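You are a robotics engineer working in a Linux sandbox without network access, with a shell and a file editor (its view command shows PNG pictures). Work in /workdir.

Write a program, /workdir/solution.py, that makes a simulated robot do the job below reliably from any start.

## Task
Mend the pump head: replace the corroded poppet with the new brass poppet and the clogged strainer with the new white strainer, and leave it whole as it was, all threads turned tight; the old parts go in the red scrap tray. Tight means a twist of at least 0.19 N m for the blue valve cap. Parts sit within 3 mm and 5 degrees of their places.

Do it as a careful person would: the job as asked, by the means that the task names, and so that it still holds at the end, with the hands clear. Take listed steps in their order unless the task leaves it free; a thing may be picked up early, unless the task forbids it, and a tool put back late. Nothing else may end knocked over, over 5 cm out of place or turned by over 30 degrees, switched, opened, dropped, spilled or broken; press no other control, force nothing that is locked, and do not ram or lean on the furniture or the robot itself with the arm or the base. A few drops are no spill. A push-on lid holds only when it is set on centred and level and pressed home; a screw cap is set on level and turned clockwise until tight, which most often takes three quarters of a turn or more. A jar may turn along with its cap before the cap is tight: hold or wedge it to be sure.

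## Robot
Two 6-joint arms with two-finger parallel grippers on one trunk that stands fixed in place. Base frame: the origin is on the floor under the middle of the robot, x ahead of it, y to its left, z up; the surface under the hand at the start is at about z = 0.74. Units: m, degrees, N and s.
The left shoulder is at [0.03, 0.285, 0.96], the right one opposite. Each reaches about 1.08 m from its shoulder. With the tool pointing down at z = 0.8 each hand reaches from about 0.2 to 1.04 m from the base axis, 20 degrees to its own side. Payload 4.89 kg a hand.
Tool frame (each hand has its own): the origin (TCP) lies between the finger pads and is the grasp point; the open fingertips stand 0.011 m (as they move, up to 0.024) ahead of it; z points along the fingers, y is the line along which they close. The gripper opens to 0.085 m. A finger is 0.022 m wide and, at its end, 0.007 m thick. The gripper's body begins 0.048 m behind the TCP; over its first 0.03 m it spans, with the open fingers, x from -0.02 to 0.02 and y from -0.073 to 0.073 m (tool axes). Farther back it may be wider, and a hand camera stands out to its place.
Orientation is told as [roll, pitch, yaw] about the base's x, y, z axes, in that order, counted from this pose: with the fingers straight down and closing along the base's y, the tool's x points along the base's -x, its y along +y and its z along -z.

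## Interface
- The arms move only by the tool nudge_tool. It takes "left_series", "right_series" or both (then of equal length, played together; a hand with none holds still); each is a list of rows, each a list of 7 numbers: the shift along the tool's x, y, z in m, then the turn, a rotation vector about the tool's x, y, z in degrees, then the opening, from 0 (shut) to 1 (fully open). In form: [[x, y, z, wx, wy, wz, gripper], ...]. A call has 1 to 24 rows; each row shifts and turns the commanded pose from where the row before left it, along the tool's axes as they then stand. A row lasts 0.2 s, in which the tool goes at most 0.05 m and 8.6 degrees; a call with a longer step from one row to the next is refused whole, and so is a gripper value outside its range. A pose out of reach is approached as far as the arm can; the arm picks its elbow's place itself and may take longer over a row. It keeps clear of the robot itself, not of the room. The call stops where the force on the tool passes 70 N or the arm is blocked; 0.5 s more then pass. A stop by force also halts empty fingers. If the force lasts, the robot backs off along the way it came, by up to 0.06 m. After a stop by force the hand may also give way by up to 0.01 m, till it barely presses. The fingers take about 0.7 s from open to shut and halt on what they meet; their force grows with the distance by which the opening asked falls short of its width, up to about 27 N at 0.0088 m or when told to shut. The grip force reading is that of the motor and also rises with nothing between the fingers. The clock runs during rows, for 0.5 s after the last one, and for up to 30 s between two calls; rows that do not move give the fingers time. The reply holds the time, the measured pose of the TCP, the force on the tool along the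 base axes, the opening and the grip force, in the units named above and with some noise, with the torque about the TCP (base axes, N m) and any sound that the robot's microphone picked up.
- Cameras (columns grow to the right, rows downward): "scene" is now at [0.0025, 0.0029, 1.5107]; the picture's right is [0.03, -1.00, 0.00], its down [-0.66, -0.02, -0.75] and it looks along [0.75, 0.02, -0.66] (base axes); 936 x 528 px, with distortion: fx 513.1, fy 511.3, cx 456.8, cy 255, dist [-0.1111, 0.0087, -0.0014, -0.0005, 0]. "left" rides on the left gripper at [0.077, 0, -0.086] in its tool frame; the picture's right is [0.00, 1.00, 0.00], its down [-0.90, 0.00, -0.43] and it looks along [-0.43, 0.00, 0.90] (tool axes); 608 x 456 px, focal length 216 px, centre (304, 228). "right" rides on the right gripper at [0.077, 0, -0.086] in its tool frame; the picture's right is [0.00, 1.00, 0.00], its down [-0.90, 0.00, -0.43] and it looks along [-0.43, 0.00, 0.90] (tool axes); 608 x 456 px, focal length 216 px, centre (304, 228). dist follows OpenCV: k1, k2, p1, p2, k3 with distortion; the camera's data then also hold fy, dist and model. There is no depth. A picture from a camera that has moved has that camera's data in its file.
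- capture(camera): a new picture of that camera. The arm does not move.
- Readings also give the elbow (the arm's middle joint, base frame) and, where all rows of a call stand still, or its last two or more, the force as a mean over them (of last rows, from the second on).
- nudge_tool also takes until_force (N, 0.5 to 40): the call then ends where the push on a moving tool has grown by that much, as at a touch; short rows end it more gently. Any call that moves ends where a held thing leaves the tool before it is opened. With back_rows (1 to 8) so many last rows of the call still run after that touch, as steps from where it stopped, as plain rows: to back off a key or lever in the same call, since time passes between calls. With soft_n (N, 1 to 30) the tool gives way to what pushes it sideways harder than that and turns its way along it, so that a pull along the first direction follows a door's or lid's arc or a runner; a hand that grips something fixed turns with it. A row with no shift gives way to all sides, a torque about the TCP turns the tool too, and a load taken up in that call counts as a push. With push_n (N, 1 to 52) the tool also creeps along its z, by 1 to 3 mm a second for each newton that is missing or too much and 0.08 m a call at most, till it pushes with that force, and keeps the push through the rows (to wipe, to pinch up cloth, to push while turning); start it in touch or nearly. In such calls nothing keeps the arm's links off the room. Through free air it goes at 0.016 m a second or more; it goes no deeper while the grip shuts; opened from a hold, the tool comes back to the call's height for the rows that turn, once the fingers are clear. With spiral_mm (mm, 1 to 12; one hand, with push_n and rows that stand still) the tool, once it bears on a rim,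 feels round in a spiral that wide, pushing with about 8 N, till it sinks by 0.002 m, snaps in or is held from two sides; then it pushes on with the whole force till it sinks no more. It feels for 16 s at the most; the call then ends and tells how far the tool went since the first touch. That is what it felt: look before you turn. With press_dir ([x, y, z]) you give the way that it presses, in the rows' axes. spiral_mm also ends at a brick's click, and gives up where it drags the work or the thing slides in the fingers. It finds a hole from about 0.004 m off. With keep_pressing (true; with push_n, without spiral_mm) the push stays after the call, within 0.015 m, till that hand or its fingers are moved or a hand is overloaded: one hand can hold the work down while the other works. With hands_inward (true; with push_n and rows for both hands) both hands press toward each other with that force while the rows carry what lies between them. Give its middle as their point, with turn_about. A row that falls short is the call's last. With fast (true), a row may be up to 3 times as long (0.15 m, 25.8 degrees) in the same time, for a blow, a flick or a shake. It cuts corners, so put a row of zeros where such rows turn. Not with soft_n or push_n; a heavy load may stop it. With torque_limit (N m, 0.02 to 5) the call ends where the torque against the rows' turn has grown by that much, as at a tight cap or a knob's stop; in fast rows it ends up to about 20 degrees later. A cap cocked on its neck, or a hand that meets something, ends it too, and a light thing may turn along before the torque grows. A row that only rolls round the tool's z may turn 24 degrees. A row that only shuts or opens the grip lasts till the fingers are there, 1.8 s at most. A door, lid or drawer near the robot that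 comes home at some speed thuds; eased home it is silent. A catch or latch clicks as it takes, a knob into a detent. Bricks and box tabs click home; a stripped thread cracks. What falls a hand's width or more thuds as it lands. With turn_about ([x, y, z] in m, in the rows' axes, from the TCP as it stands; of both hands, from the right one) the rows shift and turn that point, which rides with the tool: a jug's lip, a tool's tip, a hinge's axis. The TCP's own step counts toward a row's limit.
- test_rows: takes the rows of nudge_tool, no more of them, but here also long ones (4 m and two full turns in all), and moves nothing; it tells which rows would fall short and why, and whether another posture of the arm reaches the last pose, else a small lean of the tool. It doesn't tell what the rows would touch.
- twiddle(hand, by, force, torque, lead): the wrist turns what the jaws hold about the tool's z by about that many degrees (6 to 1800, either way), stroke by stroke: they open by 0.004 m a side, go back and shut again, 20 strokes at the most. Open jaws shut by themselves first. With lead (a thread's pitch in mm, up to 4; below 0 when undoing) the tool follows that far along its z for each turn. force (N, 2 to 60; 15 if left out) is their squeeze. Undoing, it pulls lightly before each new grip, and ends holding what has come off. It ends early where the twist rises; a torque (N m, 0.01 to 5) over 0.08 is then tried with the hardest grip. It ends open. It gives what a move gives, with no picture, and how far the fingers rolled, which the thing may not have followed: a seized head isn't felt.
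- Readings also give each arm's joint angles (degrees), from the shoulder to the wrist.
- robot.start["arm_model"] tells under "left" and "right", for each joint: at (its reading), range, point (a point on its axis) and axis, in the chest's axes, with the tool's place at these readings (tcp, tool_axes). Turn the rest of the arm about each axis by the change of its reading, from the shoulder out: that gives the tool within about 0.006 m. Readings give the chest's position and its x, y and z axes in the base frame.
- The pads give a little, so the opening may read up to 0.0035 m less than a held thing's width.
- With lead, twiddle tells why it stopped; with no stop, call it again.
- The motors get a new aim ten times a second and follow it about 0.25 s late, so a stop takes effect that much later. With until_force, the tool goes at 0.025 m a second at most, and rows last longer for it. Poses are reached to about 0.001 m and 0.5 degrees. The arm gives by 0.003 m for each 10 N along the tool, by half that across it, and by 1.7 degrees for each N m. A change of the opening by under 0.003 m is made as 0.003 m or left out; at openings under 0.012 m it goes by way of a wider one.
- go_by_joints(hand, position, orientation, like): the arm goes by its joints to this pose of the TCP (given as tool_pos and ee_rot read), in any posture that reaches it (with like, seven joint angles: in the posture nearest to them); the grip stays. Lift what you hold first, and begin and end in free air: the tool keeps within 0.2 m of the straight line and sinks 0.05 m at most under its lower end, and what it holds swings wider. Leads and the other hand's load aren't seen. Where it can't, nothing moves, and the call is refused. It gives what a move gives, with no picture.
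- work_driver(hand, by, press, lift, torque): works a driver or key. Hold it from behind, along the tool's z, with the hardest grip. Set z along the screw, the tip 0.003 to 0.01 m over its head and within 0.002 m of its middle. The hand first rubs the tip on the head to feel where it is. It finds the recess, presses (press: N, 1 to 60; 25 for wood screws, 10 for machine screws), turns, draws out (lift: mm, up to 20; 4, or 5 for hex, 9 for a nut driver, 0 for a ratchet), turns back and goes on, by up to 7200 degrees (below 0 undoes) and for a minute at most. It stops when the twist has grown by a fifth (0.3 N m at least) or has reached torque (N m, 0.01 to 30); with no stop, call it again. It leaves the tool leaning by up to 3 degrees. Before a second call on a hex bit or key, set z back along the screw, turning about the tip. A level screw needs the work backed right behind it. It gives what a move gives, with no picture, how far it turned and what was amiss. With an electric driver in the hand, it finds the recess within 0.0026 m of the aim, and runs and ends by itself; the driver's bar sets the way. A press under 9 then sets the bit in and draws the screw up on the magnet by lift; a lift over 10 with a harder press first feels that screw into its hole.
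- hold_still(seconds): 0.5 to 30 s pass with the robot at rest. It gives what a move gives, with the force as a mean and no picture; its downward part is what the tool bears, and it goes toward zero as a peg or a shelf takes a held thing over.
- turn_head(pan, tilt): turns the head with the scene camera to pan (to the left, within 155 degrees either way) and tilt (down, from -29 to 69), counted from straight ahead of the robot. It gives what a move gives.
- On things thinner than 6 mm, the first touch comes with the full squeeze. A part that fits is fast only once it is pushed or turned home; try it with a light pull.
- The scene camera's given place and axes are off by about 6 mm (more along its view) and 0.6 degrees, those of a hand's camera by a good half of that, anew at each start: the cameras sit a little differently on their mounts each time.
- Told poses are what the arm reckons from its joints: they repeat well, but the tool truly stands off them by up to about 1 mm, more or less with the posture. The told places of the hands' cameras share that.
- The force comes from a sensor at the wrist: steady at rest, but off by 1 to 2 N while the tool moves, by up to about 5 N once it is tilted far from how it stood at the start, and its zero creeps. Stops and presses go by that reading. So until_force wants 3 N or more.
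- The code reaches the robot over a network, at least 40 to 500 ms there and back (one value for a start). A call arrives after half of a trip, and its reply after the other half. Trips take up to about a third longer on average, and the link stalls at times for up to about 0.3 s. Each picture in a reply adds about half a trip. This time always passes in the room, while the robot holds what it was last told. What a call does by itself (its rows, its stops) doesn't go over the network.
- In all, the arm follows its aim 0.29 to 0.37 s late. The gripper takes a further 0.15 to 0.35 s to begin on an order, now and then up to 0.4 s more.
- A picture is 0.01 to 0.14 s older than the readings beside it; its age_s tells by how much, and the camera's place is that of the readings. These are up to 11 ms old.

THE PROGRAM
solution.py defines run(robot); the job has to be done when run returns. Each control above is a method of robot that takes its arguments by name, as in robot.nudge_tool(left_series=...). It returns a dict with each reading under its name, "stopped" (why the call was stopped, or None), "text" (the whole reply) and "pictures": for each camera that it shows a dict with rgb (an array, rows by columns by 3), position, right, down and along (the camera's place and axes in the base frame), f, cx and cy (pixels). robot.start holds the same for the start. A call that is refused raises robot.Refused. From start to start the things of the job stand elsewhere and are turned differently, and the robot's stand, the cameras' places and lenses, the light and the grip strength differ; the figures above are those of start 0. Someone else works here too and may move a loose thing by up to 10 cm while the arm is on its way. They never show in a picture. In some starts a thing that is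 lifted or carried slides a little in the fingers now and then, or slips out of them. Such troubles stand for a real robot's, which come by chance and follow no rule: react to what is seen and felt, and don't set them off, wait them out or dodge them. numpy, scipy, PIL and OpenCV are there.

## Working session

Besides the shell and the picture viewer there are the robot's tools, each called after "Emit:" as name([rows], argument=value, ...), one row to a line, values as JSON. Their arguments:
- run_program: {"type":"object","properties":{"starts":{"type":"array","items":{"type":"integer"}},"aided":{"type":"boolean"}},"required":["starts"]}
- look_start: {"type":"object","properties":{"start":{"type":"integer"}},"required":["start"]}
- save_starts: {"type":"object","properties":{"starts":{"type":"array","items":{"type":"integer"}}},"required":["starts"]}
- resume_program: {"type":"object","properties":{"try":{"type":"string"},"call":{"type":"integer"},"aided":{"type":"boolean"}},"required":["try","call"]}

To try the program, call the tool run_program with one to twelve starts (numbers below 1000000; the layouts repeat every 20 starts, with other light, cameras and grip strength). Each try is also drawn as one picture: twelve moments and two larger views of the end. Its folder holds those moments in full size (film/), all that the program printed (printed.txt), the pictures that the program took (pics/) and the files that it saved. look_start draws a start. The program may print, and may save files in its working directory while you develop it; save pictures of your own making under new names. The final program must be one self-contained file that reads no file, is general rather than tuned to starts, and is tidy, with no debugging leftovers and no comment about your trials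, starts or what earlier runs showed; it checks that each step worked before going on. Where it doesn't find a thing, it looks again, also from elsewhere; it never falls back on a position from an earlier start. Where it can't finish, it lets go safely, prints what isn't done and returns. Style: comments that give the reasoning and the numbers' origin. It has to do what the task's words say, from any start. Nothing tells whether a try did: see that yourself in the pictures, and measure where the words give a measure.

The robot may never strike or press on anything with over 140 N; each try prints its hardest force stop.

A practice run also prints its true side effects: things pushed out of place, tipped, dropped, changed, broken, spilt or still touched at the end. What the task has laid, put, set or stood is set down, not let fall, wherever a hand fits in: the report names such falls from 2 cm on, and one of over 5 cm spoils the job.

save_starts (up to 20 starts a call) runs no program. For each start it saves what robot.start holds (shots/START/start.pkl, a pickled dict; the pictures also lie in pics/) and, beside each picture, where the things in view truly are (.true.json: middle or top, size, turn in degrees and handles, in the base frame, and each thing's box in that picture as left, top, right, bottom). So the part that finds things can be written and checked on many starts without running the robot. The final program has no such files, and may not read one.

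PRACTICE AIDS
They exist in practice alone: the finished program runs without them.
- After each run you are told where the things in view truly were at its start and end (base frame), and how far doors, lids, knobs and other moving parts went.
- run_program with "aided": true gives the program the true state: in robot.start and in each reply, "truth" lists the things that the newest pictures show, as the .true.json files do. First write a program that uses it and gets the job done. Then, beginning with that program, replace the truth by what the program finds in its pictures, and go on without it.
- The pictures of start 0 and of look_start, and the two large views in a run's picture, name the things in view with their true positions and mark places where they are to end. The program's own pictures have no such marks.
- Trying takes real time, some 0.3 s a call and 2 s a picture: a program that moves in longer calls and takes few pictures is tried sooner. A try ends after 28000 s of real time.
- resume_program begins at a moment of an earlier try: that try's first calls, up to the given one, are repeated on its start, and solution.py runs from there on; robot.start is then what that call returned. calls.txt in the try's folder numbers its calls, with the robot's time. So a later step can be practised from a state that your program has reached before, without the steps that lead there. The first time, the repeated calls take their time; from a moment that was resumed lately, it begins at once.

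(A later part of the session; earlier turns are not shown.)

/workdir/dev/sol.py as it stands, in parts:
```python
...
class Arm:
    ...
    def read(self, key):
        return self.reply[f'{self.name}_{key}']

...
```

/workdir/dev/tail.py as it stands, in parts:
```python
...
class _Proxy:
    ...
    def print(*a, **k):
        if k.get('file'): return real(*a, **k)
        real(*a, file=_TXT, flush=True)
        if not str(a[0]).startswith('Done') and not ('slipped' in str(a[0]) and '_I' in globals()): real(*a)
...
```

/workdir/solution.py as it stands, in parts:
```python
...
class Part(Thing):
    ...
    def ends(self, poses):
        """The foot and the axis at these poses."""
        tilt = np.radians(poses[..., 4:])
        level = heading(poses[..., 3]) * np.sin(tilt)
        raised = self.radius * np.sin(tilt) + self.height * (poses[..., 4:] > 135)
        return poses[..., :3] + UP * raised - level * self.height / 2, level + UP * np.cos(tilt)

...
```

```bash
cd /workdir/dev; for s in 5 9; do echo == $s; grep -n "thud\|^DROP\|^STUCK\|release<\|feel_down<set_down\|feel_down<insert\|spiral\|close_on" ../runs/044_start$s/log.txt | grep -v "go<release" | sed -e 's/\["stopped in row.*/TOUCH/' -e 's/ F\[[^]]*\] Tz [^ ]*//' -e "s/{'until_force': 4.0}//" | cut -d: -f2- | cut -c1-150; done
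```

```text
== 5
75 185.3 l x1 [0.8405, 0.0487, 0.8983] [-0.1, -0.1, -0.1] op 0.0572  [grip<close_on<take_from_pump] 
DROP wide (6, 14) [-0.099 -0.04   0.112] on dist 0.19 tilt 90
107 275.6 r x1 [0.6659, -0.1673, 0.7733] [-0.3, -26.0, 63.6] op 0.0572  [grip<close_on<take_from_bench<carry] 
112 292.0 r x20 [0.6924, -0.0156, 0.765] [0.6, 63.8, -59.4] op 0.0568  [go<rise<feel_down<set_down<carry] TOUCH
113 293.6 r x1 [0.6925, -0.0155, 0.7651] [0.1, 63.9, -59.9] op 0.0824  [grip<release<set_down<carry] 
141 391.7 r x1 [0.6582, 0.0305, 0.7767] [-0.1, -13.9, 30.0] op 0.0572  [grip<close_on<take_from_bench<carry] 
146 406.4 r x20 [0.6766, -0.1814, 0.7715] [0.1, 75.7, -60.1] op 0.0572  [go<rise<feel_down<set_down<carry] TOUCH
147 407.9 r x1 [0.6764, -0.1823, 0.7719] [0.1, 75.8, -60.1] op 0.0813  [grip<release<set_down<carry] 
167 465.8 r x1 [0.6658, -0.1686, 0.7738] [0.0, -25.6, -62.6] op 0.058  [grip<close_on<take_from_bench<carry] 
172 479.8 r x20 [0.6925, -0.0159, 0.7698] [-0.3, 64.1, -60.4] op 0.058  [go<rise<feel_down<set_down<carry] TOUCH
173 481.6 r x1 [0.6925, -0.0159, 0.7699] [-0.2, 64.1, -60.3] op 0.0816  [grip<release<set_down<carry] 
192 546.9 l x1 [0.6908, -0.0137, 0.7758] [0.1, -0.2, 0.6] op 0.0572  [grip<close_on<take_from_bench<carry] 
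196 559.5 l x24 [0.8402, 0.0488, 0.8978] [-0.1, -0.3, 0.6] op 0.0572  [go<rise<feel_down<insert<carry] TOUCH
197 561.7 l x1 [0.8402, 0.0487, 0.8976] [0.0, -0.3, 0.5] op 0.0813  [grip<release<insert<carry] 
206 579.1 l x1 [0.8402, 0.0485, 0.8982] [0.0, 0.1, 0.0] op 0.0572  [grip<close_on<take_from_pump] 
209 584.5 l x1 [0.8401, 0.0484, 0.8979] [-0.2, -0.2, -60.0] op 0.0813  [grip<release<take_from_pump] 
228 630.3 l x1 [0.8403, 0.0483, 0.8978] [-0.1, 0.2, -0.1] op 0.0576  [grip<close_on<take_from_pump] 
230 637.2 l x8 [0.7348, 0.0064, 0.9309] [-0.1, 0.1, -0.1] op 0.066  [go<cross<travel<set_down] ['heard: thud']
DROP wide (5, 14) [-0.083 -0.034  0.113] on dist 0.00 tilt 0
255 696.7 l x1 [0.7539, 0.0119, 0.7761] [-0.2, 0.1, 30.0] op 0.0572  [grip<close_on<take_from_bench<carry] 
260 710.6 l x24 [0.8408, 0.0486, 0.8984] [-0.1, 0.2, 0.2] op 0.0572  [go<rise<feel_down<insert<carry] TOUCH
261 712.4 l x1 [0.8399, 0.0484, 0.8985] [-0.1, 0.2, 0.2] op 0.0813  [grip<release<insert<carry] 
270 729.4 l x1 [0.8402, 0.0487, 0.8982] [0.2, 0.2, 0.1] op 0.0568  [grip<close_on<take_from_pump] 
273 735.0 l x1 [0.8402, 0.0491, 0.8977] [0.3, 0.3, -60.2] op 0.0824  [grip<release<take_from_pump] 
291 779.3 l x1 [0.8401, 0.0487, 0.8982] [0.1, 0.1, -0.2] op 0.0576  [grip<close_on<take_from_pump] 
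293 787.0 l x10 [0.7232, 0.0025, 0.8636] [0.1, 0.0, -0.2] op 0.0657  [go<cross<travel<set_down] ['heard: thud']
DROP wide (7, 14) [-0.105 -0.042  0.078] on dist 0.00 tilt 0
318 848.6 l x1 [0.7316, 0.0059, 0.7763] [0.1, -0.2, -30.2] op 0.058  [grip<close_on<take_from_bench<carry] 
321 859.6 l x24 [0.8403, 0.0487, 0.8985] [-0.1, 0.0, -0.4] op 0.058  [go<rise<feel_down<insert<carry] TOUCH
322 861.4 l x1 [0.8403, 0.0487, 0.8985] [-0.1, 0.0, -0.4] op 0.082  [grip<release<insert<carry] 
330 877.2 l x1 [0.8398, 0.0487, 0.8985] [0.1, 0.0, 0.1] op 0.058  [grip<close_on<take_from_pump] 
333 883.3 l x1 [0.84, 0.0495, 0.8981] [0.3, 0.1, -59.9] op 0.082  [grip<release<take_from_pump] 
== 9
75 183.5 r x1 [0.8411, -0.0498, 0.8987] [0.1, 0.1, 0.1] op 0.0567  [grip<close_on<take_from_pump] 
77 190.3 r x7 [0.729, -0.0493, 0.9616] [0.1, 0.0, 0.1] op 0.0651  [go<cross<travel<set_down] ['heard: thud']
DROP wide (4, 13) [-0.075  0.001  0.113] on dist 0.02 tilt 0
102 252.7 r x1 [0.7505, -0.0494, 0.7756] [-0.1, -0.1, -30.0] op 0.0572  [grip<close_on<take_from_bench<carry] 
106 265.1 r x24 [0.8407, -0.05, 0.8981] [0.0, -0.2, -0.3] op 0.0572  [go<rise<feel_down<insert<carry] TOUCH
107 266.7 r x1 [0.8417, -0.0502, 0.8991] [0.0, -0.2, -0.3] op 0.0813  [grip<release<insert<carry] 
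116 283.6 r x1 [0.8408, -0.0499, 0.8985] [0.2, 0.4, 0.3] op 0.0572  [grip<close_on<take_from_pump] 
119 288.9 r x1 [0.8407, -0.0511, 0.8979] [0.0, 0.0, -60.4] op 0.0824  [grip<release<take_from_pump] 
140 336.5 r x1 [0.8413, -0.0506, 0.8986] [-0.1, -0.1, 0.2] op 0.0575  [grip<close_on<take_from_pump] 
142 343.4 r x7 [0.7285, -0.0503, 0.9611] [-0.2, -0.3, 0.2] op 0.0659  [go<cross<travel<set_down] ['heard: thud']
DROP wide (4, 13) [-0.075 -0.     0.113] on dist 0.01 tilt 0
182 449.2 r x1 [0.7554, -0.0481, 0.7757] [-0.1, 0.1, 29.8] op 0.0581  [grip<close_on<take_from_bench<carry] 
186 461.8 r x24 [0.8408, -0.0502, 0.898] [0.0, 0.0, -0.1] op 0.0581  [go<rise<feel_down<insert<carry] TOUCH
187 463.3 r x1 [0.8408, -0.0501, 0.898] [0.0, 0.0, -0.1] op 0.0821  [grip<release<insert<carry] 
195 478.1 r x1 [0.8408, -0.0498, 0.8988] [-0.1, 0.0, 0.3] op 0.0581  [grip<close_on<take_from_pump] 
198 483.5 r x1 [0.8408, -0.0503, 0.8986] [0.0, 0.1, -60.3] op 0.0821  [grip<release<take_from_pump] 
219 531.4 r x1 [0.8416, -0.0498, 0.8996] [-0.1, 0.1, -0.1] op 0.0575  [grip<close_on<take_from_pump] 
221 538.8 r x6 [0.7477, -0.0497, 0.9668] [0.0, 0.0, -0.1] op 0.0656  [go<cross<travel<set_down] ['heard: thud, thud']
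DROP wide (3, 13) [-0.056  0.001  0.115] OFF dist 1.81 tilt 90
STUCK the valve cap is nowhere to be seen
```

```bash
cd /workdir; cp dev/sol.py solution.py; python -m py_compile solution.py && echo compiled; awk 'length>110' solution.py | wc -l; grep -n -i "truth\|open(\|pickle\|debug\|trial\|start [0-9]\|earlier\|TODO" solution.py; grep -n "print(" solution.py; python - <<'EOF'
import ast,re
s=open('/workdir/solution.py').read(); t=ast.parse(s)
names=[n.name for n in ast.walk(t) if isinstance(n,(ast.FunctionDef,ast.ClassDef))]+[x.id for n in t.body if isinstance(n,ast.Assign) for x in n.targets]
print('unused:',[n for n in names if len(re.findall(r'\b'+n+r'\b',s))<2 and not n.startswith('__')])
EOF
diff dev/sol_v5c.py solution.py | grep '^>' | cut -c1-112 | head -60
```

```text
compiled
0
1242:                print(f'Looking again, as {slip}.')
1367:            print(f'Done: {steps.pop(0)[0]}.')
1369:        print(f'Stopped: {trouble}.  Not done: {"; ".join(name for name, _ in steps)}.')
1373:        print(f'The hands could not be drawn back: {trouble}.')
unused: []
> PLATE = 0.058, 0.102, 0.01  # the pump's base plate: half its sides in x and y, and its height
>                   (x, y, 0, *PLATE[:2], 0, BENCH + PLATE[2])]       # plate
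>         if thing.fell:
>             points[(abs(points - self.well)[:, :2] < PLATE[:2]).all(1), 2] += PLATE[2]
>             points[apart(points, thing.pose) < 0.01, 2] = BENCH + FLANGE
>     def grasps(self, part, wanted, shifts):
>         """Every (cost, arm, rot, shift) that there is room for, with one of the shifts (aside, up).
>         Cheapest is the wanted arm, square on and with no lean.  Grasps within some 25 degrees of a
>         failed one are avoided.
>         for arm, (yaw, skew, lean), (aside, up) in itertools.product(self.arms, angles, shifts):
>             rot, shift = tool_axes(yaw + skew, lean), aside * heading(yaw + skew) + up * UP
>             off_pads = abs(aside) > 0.01 and not (part.lying and span == part.width)
>             if off_pads or on_head or not arm.reaches(pos, rot):
>             cost += 0.1 * abs(wrap(yaw)) + abs(lean) + 10 * abs(skew) + 2000 * abs(aside) + 30000 * up
>         return options
> 
>     def best_grasp(self, part, wanted):
>         """The (arm, rot, shift) to take a part off the bench with; None if no hand gets at it.
> 
>         Close to something else it may be taken 6 mm off the middle of the pads.  Failing that, it is
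>         taken by its outer half, or with the fingertips just over the pump's plate.
>         """
>         aside, up = [0, 0.006, -0.006], max(0, BENCH + PLATE[2] + 0.002 - part.pose[2])
>         options = (self.grasps(part, wanted, grid(aside, 0))
>                    or self.grasps(part, wanted, grid(aside + [0.012, -0.012], [0, up])))
>         return min(options, key=lambda option: option[0])[1:] if options else None
>         grasp = self.best_grasp(part, wanted)
>         if grasp is None:       # a look from another side may show that it lies otherwise
>             part.place = None
>             return None
>         arm, rot, shift = grasp
```

Emit:
run_program(starts=[116,117,118,119,120,121,122,123,124,125,126,127])

```text
start 116: the program ran to its end; ended at 657 s after 291 calls; force stops 0; side effects: none; picture: runs/045_start116/film.png
truly, at the start (base frame, m): brass poppet middle [0.827, 0.273, 0.76], turned 169.0 degrees; white strainer middle [0.81, 0.178, 0.763], turned 96.0 degrees; blue valve cap middle [0.84, 0.0, 0.881], turned -90.0 degrees; red scrap tray top [0.87, -0.27, 0.744], turned -90.0 degrees
truly, at the end (base frame, m): white strainer middle [0.841, 0.0, 0.875], turned 96.0 degrees; blue valve cap middle [0.84, 0.0, 0.881], turned -6.0 degrees; corroded poppet middle [0.871, -0.241, 0.764], turned 4.0 degrees; clogged strainer middle [0.869, -0.302, 0.767], turned -82.0 degrees; red scrap tray top [0.87, -0.27, 0.744], turned -90.0 degrees
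Done: find the pump and the parts.
Done: take off the cap.
Done: scrap the clogged strainer.
Done: take out the spring.
Looking again, as the corroded poppet slipped out of the fingers.
Done: scrap the corroded poppet.
Done: fit the brass poppet.
Done: refit the spring.
Done: fit the white strainer.
Done: screw the cap tight.
Done: see that the old parts are in the tray.

start 117: the program ran to its end; ended at 591 s after 261 calls; force stops 0; side effects: none; picture: runs/045_start117/film.png
truly, at the start (base frame, m): brass poppet middle [0.735, 0.02, 0.76], turned 34.0 degrees; white strainer middle [0.79, 0.172, 0.763], turned -16.0 degrees; blue valve cap middle [0.84, 0.0, 0.881], turned -90.0 degrees; red scrap tray top [0.87, -0.27, 0.744], turned -90.0 degrees
truly, at the end (base frame, m): white strainer middle [0.84, 0.0, 0.875], turned -15.0 degrees; blue valve cap middle [0.84, 0.0, 0.881], turned -7.0 degrees; corroded poppet middle [0.869, -0.243, 0.764], turned 0.0 degrees; clogged strainer middle [0.868, -0.301, 0.767], turned -90.0 degrees; red scrap tray top [0.87, -0.27, 0.744], turned -90.0 degrees
Done: find the pump and the parts.
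Done: take off the cap.
Done: scrap the clogged strainer.
Done: take out the spring.
Done: scrap the corroded poppet.
Done: fit the brass poppet.
Done: refit the spring.
Done: fit the white strainer.
Done: screw the cap tight.
Done: see that the old parts are in the tray.

start 118: the program ran to its end; ended at 587 s after 270 calls; force stops 0; side effects: none; picture: runs/045_start118/film.png
truly, at the start (base frame, m): brass poppet middle [0.839, 0.178, 0.76], turned 96.0 degrees; white strainer middle [0.917, 0.095, 0.763], turned 146.0 degrees; blue valve cap middle [0.84, -0.05, 0.881], turned -90.0 degrees; red scrap tray top [0.87, -0.32, 0.744], turned -90.0 degrees
truly, at the end (base frame, m): white strainer middle [0.839, -0.05, 0.875], turned 130.0 degrees; blue valve cap middle [0.84, -0.05, 0.881], turned -4.0 degrees; corroded poppet middle [0.868, -0.291, 0.764], turned -179.0 degrees; clogged strainer middle [0.87, -0.349, 0.767], turned -90.0 degrees; red scrap tray top [0.87, -0.32, 0.744], turned -90.0 degrees
Done: find the pump and the parts.
Done: take off the cap.
Done: scrap the clogged strainer.
Done: take out the spring.
Done: scrap the corroded poppet.
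Done: fit the brass poppet.
Done: refit the spring.
Done: fit the white strainer.
Done: screw the cap tight.
Done: see that the old parts are in the tray.

start 119: the program ran to its end; ended at 552 s after 252 calls; force stops 0; side effects: none; picture: runs/045_start119/film.png
truly, at the start (base frame, m): brass poppet middle [0.718, 0.03, 0.76], turned 124.0 degrees; white strainer middle [0.81, 0.12, 0.763], turned 101.0 degrees; blue valve cap middle [0.84, -0.05, 0.881], turned -90.0 degrees; red scrap tray top [0.87, -0.32, 0.744], turned -90.0 degrees
truly, at the end (base frame, m): white strainer middle [0.84, -0.05, 0.875], turned 117.0 degrees; blue valve cap middle [0.84, -0.05, 0.881], turned -5.0 degrees; corroded poppet middle [0.869, -0.29, 0.764], turned -179.0 degrees; clogged strainer middle [0.869, -0.335, 0.767], turned -89.0 degrees; red scrap tray top [0.87, -0.32, 0.744], turned -90.0 degrees
Done: find the pump and the parts.
Done: take off the cap.
Done: scrap the clogged strainer.
Done: take out the spring.
Done: scrap the corroded poppet.
Done: fit the brass poppet.
Done: refit the spring.
Done: fit the white strainer.
Done: screw the cap tight.
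Done: see that the old parts are in the tray.

start 120: the program ran to its end; ended at 548 s after 254 calls; force stops 0; side effects: none; picture: runs/045_start120/film.png
truly, at the start (base frame, m): brass poppet middle [0.742, 0.006, 0.76], turned -29.0 degrees; white strainer middle [0.864, 0.215, 0.763], turned -144.0 degrees; blue valve cap middle [0.84, 0.0, 0.881], turned -90.0 degrees; red scrap tray top [0.87, -0.27, 0.744], turned -90.0 degrees
truly, at the end (base frame, m): white strainer middle [0.84, -0.001, 0.875], turned -145.0 degrees; blue valve cap middle [0.84, 0.0, 0.881], turned -7.0 degrees; corroded poppet middle [0.871, -0.241, 0.764], turned 0.0 degrees; clogged strainer middle [0.87, -0.3, 0.767], turned -90.0 degrees; red scrap tray top [0.87, -0.27, 0.744], turned -90.0 degrees
Done: find the pump and the parts.
Done: take off the cap.
Done: scrap the clogged strainer.
Done: take out the spring.
Done: scrap the corroded poppet.
Done: fit the brass poppet.
Done: refit the spring.
Done: fit the white strainer.
Done: screw the cap tight.
Done: see that the old parts are in the tray.

start 121: the program ran to its end; ended at 636 s after 281 calls; force stops 0; side effects: none; picture: runs/045_start121/film.png
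truly, at the start (base frame, m): brass poppet middle [0.873, 0.259, 0.76], turned 50.0 degrees; white strainer middle [0.766, 0.254, 0.763], turned -147.0 degrees; blue valve cap middle [0.84, 0.1, 0.881], turned -90.0 degrees; red scrap tray top [0.87, -0.17, 0.744], turned -90.0 degrees
truly, at the end (base frame, m): blue valve cap middle [0.84, 0.1, 0.881], turned -5.0 degrees; corroded poppet middle [0.869, -0.143, 0.764], turned -180.0 degrees; clogged strainer middle [0.869, -0.201, 0.767], turned -89.0 degrees; red scrap tray top [0.87, -0.17, 0.744], turned -90.0 degrees
Done: find the pump and the parts.
Done: take off the cap.
Done: scrap the clogged strainer.
Done: take out the spring.
Done: scrap the corroded poppet.
Done: fit the brass poppet.
Done: refit the spring.
Done: fit the white strainer.
Done: screw the cap tight.
Done: see that the old parts are in the tray.

start 122: the program ran to its end; ended at 685 s after 279 calls; force stops 0; side effects: none; picture: runs/045_start122/film.png
truly, at the start (base frame, m): brass poppet middle [0.732, 0.16, 0.76], turned 56.0 degrees; white strainer middle [0.781, 0.103, 0.763], turned 72.0 degrees; blue valve cap middle [0.89, 0.15, 0.881], turned -90.0 degrees; red scrap tray top [0.92, -0.12, 0.744], turned -90.0 degrees
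truly, at the end (base frame, m): blue valve cap middle [0.89, 0.15, 0.881], turned -6.0 degrees; corroded poppet middle [0.905, -0.091, 0.764], turned -90.0 degrees; clogged strainer middle [0.919, -0.149, 0.767], turned -90.0 degrees; red scrap tray top [0.92, -0.12, 0.744], turned -90.0 degrees
Done: find the pump and the parts.
Done: take off the cap.
Done: scrap the clogged strainer.
Done: take out the spring.
Done: scrap the corroded poppet.
Done: fit the brass poppet.
Done: refit the spring.
Done: fit the white strainer.
Done: screw the cap tight.
Done: see that the old parts are in the tray.

start 123: the program ran to its end; ended at 648 s after 281 calls; force stops 0; side effects: none; picture: runs/045_start123/film.png
truly, at the start (base frame, m): brass poppet middle [0.733, 0.068, 0.76], turned -102.0 degrees; white strainer middle [0.799, 0.37, 0.763], turned 96.0 degrees; blue valve cap middle [0.84, 0.05, 0.881], turned -90.0 degrees; red scrap tray top [0.87, -0.22, 0.744], turned -90.0 degrees
truly, at the end (base frame, m): blue valve cap middle [0.84, 0.05, 0.881], turned -7.0 degrees; corroded poppet middle [0.868, -0.252, 0.764], turned 0.0 degrees; clogged strainer middle [0.868, -0.191, 0.767], turned -90.0 degrees; red scrap tray top [0.87, -0.22, 0.744], turned -90.0 degrees
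Done: find the pump and the parts.
Done: take off the cap.
Done: scrap the clogged strainer.
Done: take out the spring.
Done: scrap the corroded poppet.
Done: fit the brass poppet.
Done: refit the spring.
Done: fit the white strainer.
Done: screw the cap tight.
Done: see that the old parts are in the tray.

start 124: the program ran to its end; ended at 626 s after 275 calls; force stops 0; side effects: none; picture: runs/045_start124/film.png
truly, at the start (base frame, m): brass poppet middle [0.849, 0.082, 0.76], turned -12.0 degrees; white strainer middle [0.928, 0.082, 0.763], turned -63.0 degrees; blue valve cap middle [0.84, -0.05, 0.881], turned -90.0 degrees; red scrap tray top [0.87, -0.32, 0.744], turned -90.0 degrees
truly, at the end (base frame, m): brass poppet middle [0.84, -0.05, 0.872], turned 78.0 degrees; valve spring middle [0.84, -0.05, 0.878], turned -90.0 degrees; white strainer middle [0.84, -0.05, 0.875], turned -63.0 degrees; blue valve cap middle [0.84, -0.05, 0.881], turned -6.0 degrees; corroded poppet middle [0.869, -0.35, 0.764], turned 0.0 degrees; clogged strainer middle [0.871, -0.29, 0.767], turned -90.0 degrees; red scrap tray top [0.87, -0.32, 0.744], turned -90.0 degrees
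Done: find the pump and the parts.
Done: take off the cap.
Done: scrap the clogged strainer.
Done: take out the spring.
Done: scrap the corroded poppet.
Done: fit the brass poppet.
Done: refit the spring.
Done: fit the white strainer.
Done: screw the cap tight.
Done: see that the old parts are in the tray.

start 125: the program ran to its end; ended at 749 s after 284 calls; force stops 0; side effects: none; picture: runs/045_start125/film.png
truly, at the start (base frame, m): brass poppet middle [0.858, 0.23, 0.76], turned -49.0 degrees; white strainer middle [0.734, 0.099, 0.763], turned -177.0 degrees; blue valve cap middle [0.84, 0.05, 0.881], turned -90.0 degrees; red scrap tray top [0.87, -0.22, 0.744], turned -90.0 degrees
truly, at the end (base frame, m): blue valve cap middle [0.84, 0.05, 0.881], turned -6.0 degrees; corroded poppet middle [0.871, -0.251, 0.764], turned -179.0 degrees; clogged strainer middle [0.87, -0.19, 0.767], turned -90.0 degrees; red scrap tray top [0.87, -0.22, 0.744], turned -90.0 degrees
Done: find the pump and the parts.
Done: take off the cap.
Done: scrap the clogged strainer.
Done: take out the spring.
Done: scrap the corroded poppet.
Done: fit the brass poppet.
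Done: refit the spring.
Done: fit the white strainer.
Done: screw the cap tight.
Done: see that the old parts are in the tray.

start 126: the program ran to its end; ended at 625 s after 267 calls; force stops 0; side effects: none; picture: runs/045_start126/film.png
truly, at the start (base frame, m): brass poppet middle [0.731, 0.139, 0.76], turned -141.0 degrees; white strainer middle [0.919, -0.102, 0.763], turned -41.0 degrees; blue valve cap middle [0.84, 0.0, 0.881], turned -90.0 degrees; red scrap tray top [0.87, -0.27, 0.744], turned -90.0 degrees
truly, at the end (base frame, m): brass poppet middle [0.84, 0.0, 0.872], turned -133.0 degrees; valve spring middle [0.84, 0.0, 0.878], turned -90.0 degrees; white strainer middle [0.841, 0.0, 0.875], turned -26.0 degrees; blue valve cap middle [0.84, 0.0, 0.881], turned -6.0 degrees; corroded poppet middle [0.87, -0.24, 0.764], turned -6.0 degrees; clogged strainer middle [0.869, -0.285, 0.767], turned -90.0 degrees; red scrap tray top [0.87, -0.27, 0.744], turned -90.0 degrees
Done: find the pump and the parts.
Done: take off the cap.
Done: scrap the clogged strainer.
Done: take out the spring.
Done: scrap the corroded poppet.
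Looking again, as the brass poppet slipped out of the fingers.
Done: fit the brass poppet.
Done: refit the spring.
Done: fit the white strainer.
Done: screw the cap tight.
Done: see that the old parts are in the tray.

start 127: the program ran to its end; ended at 511 s after 240 calls; force stops 0; side effects: none; picture: runs/045_start127/film.png
truly, at the start (base frame, m): brass poppet middle [0.665, -0.004, 0.76], turned 114.0 degrees; white strainer middle [0.73, 0.133, 0.763], turned 137.0 degrees; blue valve cap middle [0.84, 0.0, 0.881], turned -90.0 degrees; red scrap tray top [0.87, -0.27, 0.744], turned -90.0 degrees
truly, at the end (base frame, m): brass poppet middle [0.84, 0.0, 0.872], turned 114.0 degrees; white strainer middle [0.84, 0.0, 0.875], turned 137.0 degrees; blue valve cap middle [0.84, 0.0, 0.881], turned -6.0 degrees; corroded poppet middle [0.868, -0.301, 0.764], turned -180.0 degrees; clogged strainer middle [0.867, -0.238, 0.767], turned -89.0 degrees; red scrap tray top [0.87, -0.27, 0.744], turned -90.0 degrees
Done: find the pump and the parts.
Done: take off the cap.
Done: scrap the clogged strainer.
Done: take out the spring.
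Done: scrap the corroded poppet.
Done: fit the brass poppet.
Done: refit the spring.
Done: fit the white strainer.
Done: screw the cap tight.
Done: see that the old parts are in the tray.
```

```bash
cd /workdir; cmp solution.py runs/045_start127/solution.py && echo "same file as tried"; python - <<'EOF'
import cv2,numpy as np
tiles=[]
for s in range(116,128):
    im=cv2.imread(f'/workdir/runs/045_start{s}/film.png')[620:980,0:640]
    t=cv2.resize(im,(480,270),interpolation=cv2.INTER_AREA); cv2.putText(t,str(s),(5,20),0,0.7,(255,255,255),2); tiles.append(t)
cv2.imwrite('/workdir/dev/ends.png',np.vstack([np.hstack(tiles[i:i+3]) for i in range(0,12,3)]))
EOF
```

```text
same file as tried
```

View /workdir/dev/ends.png

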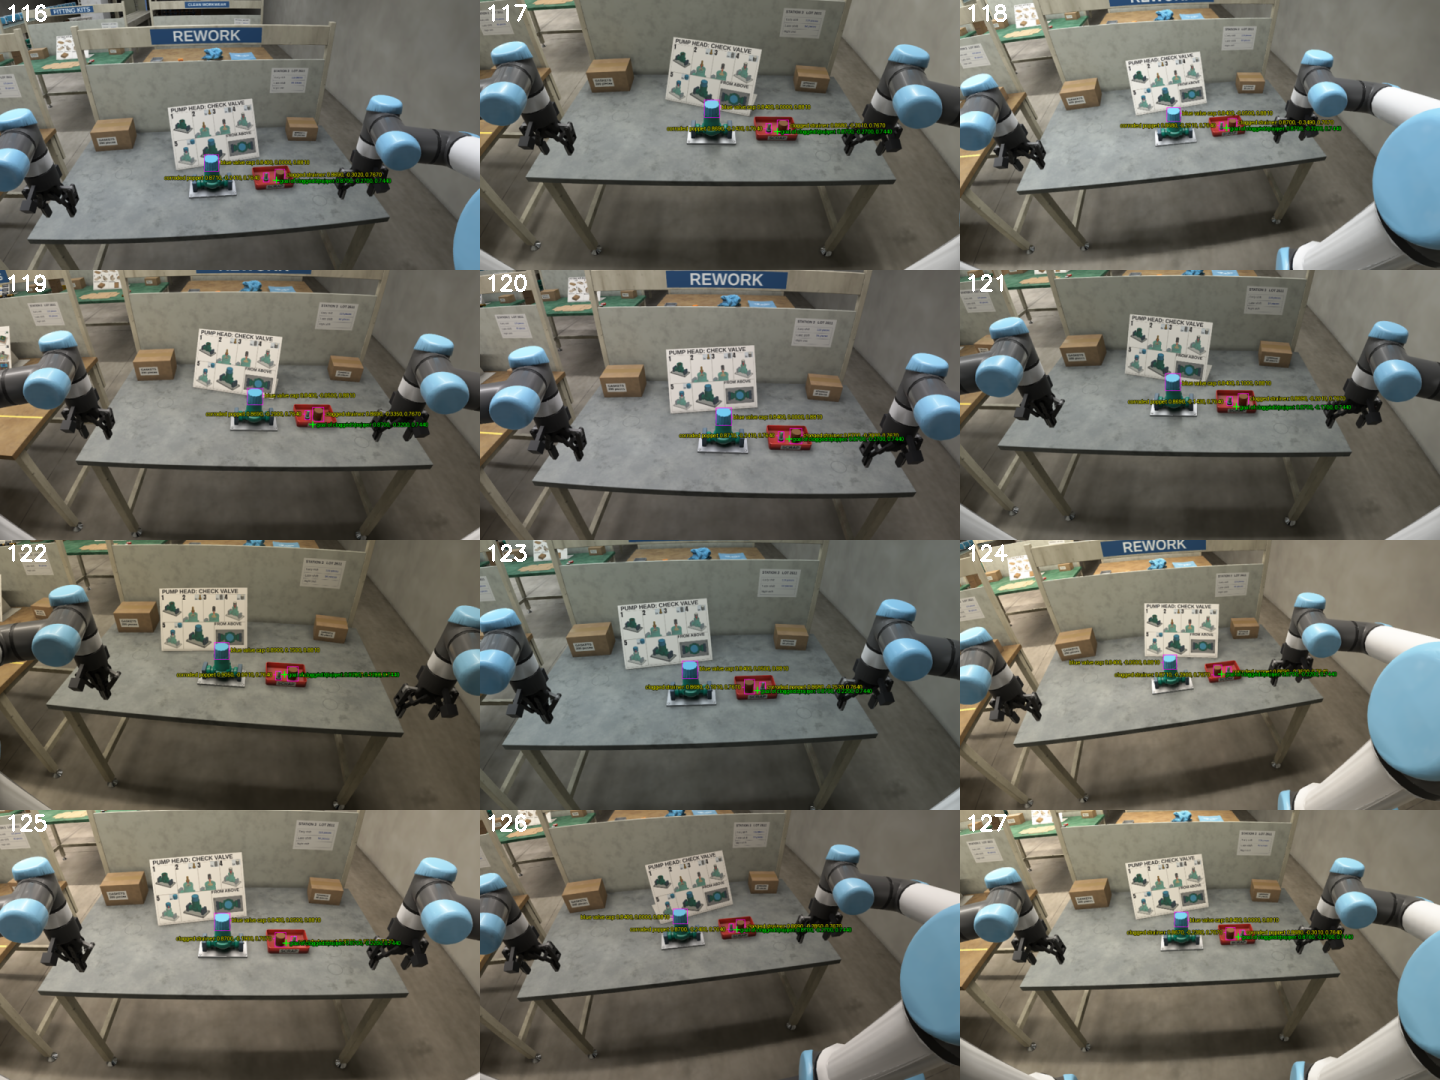

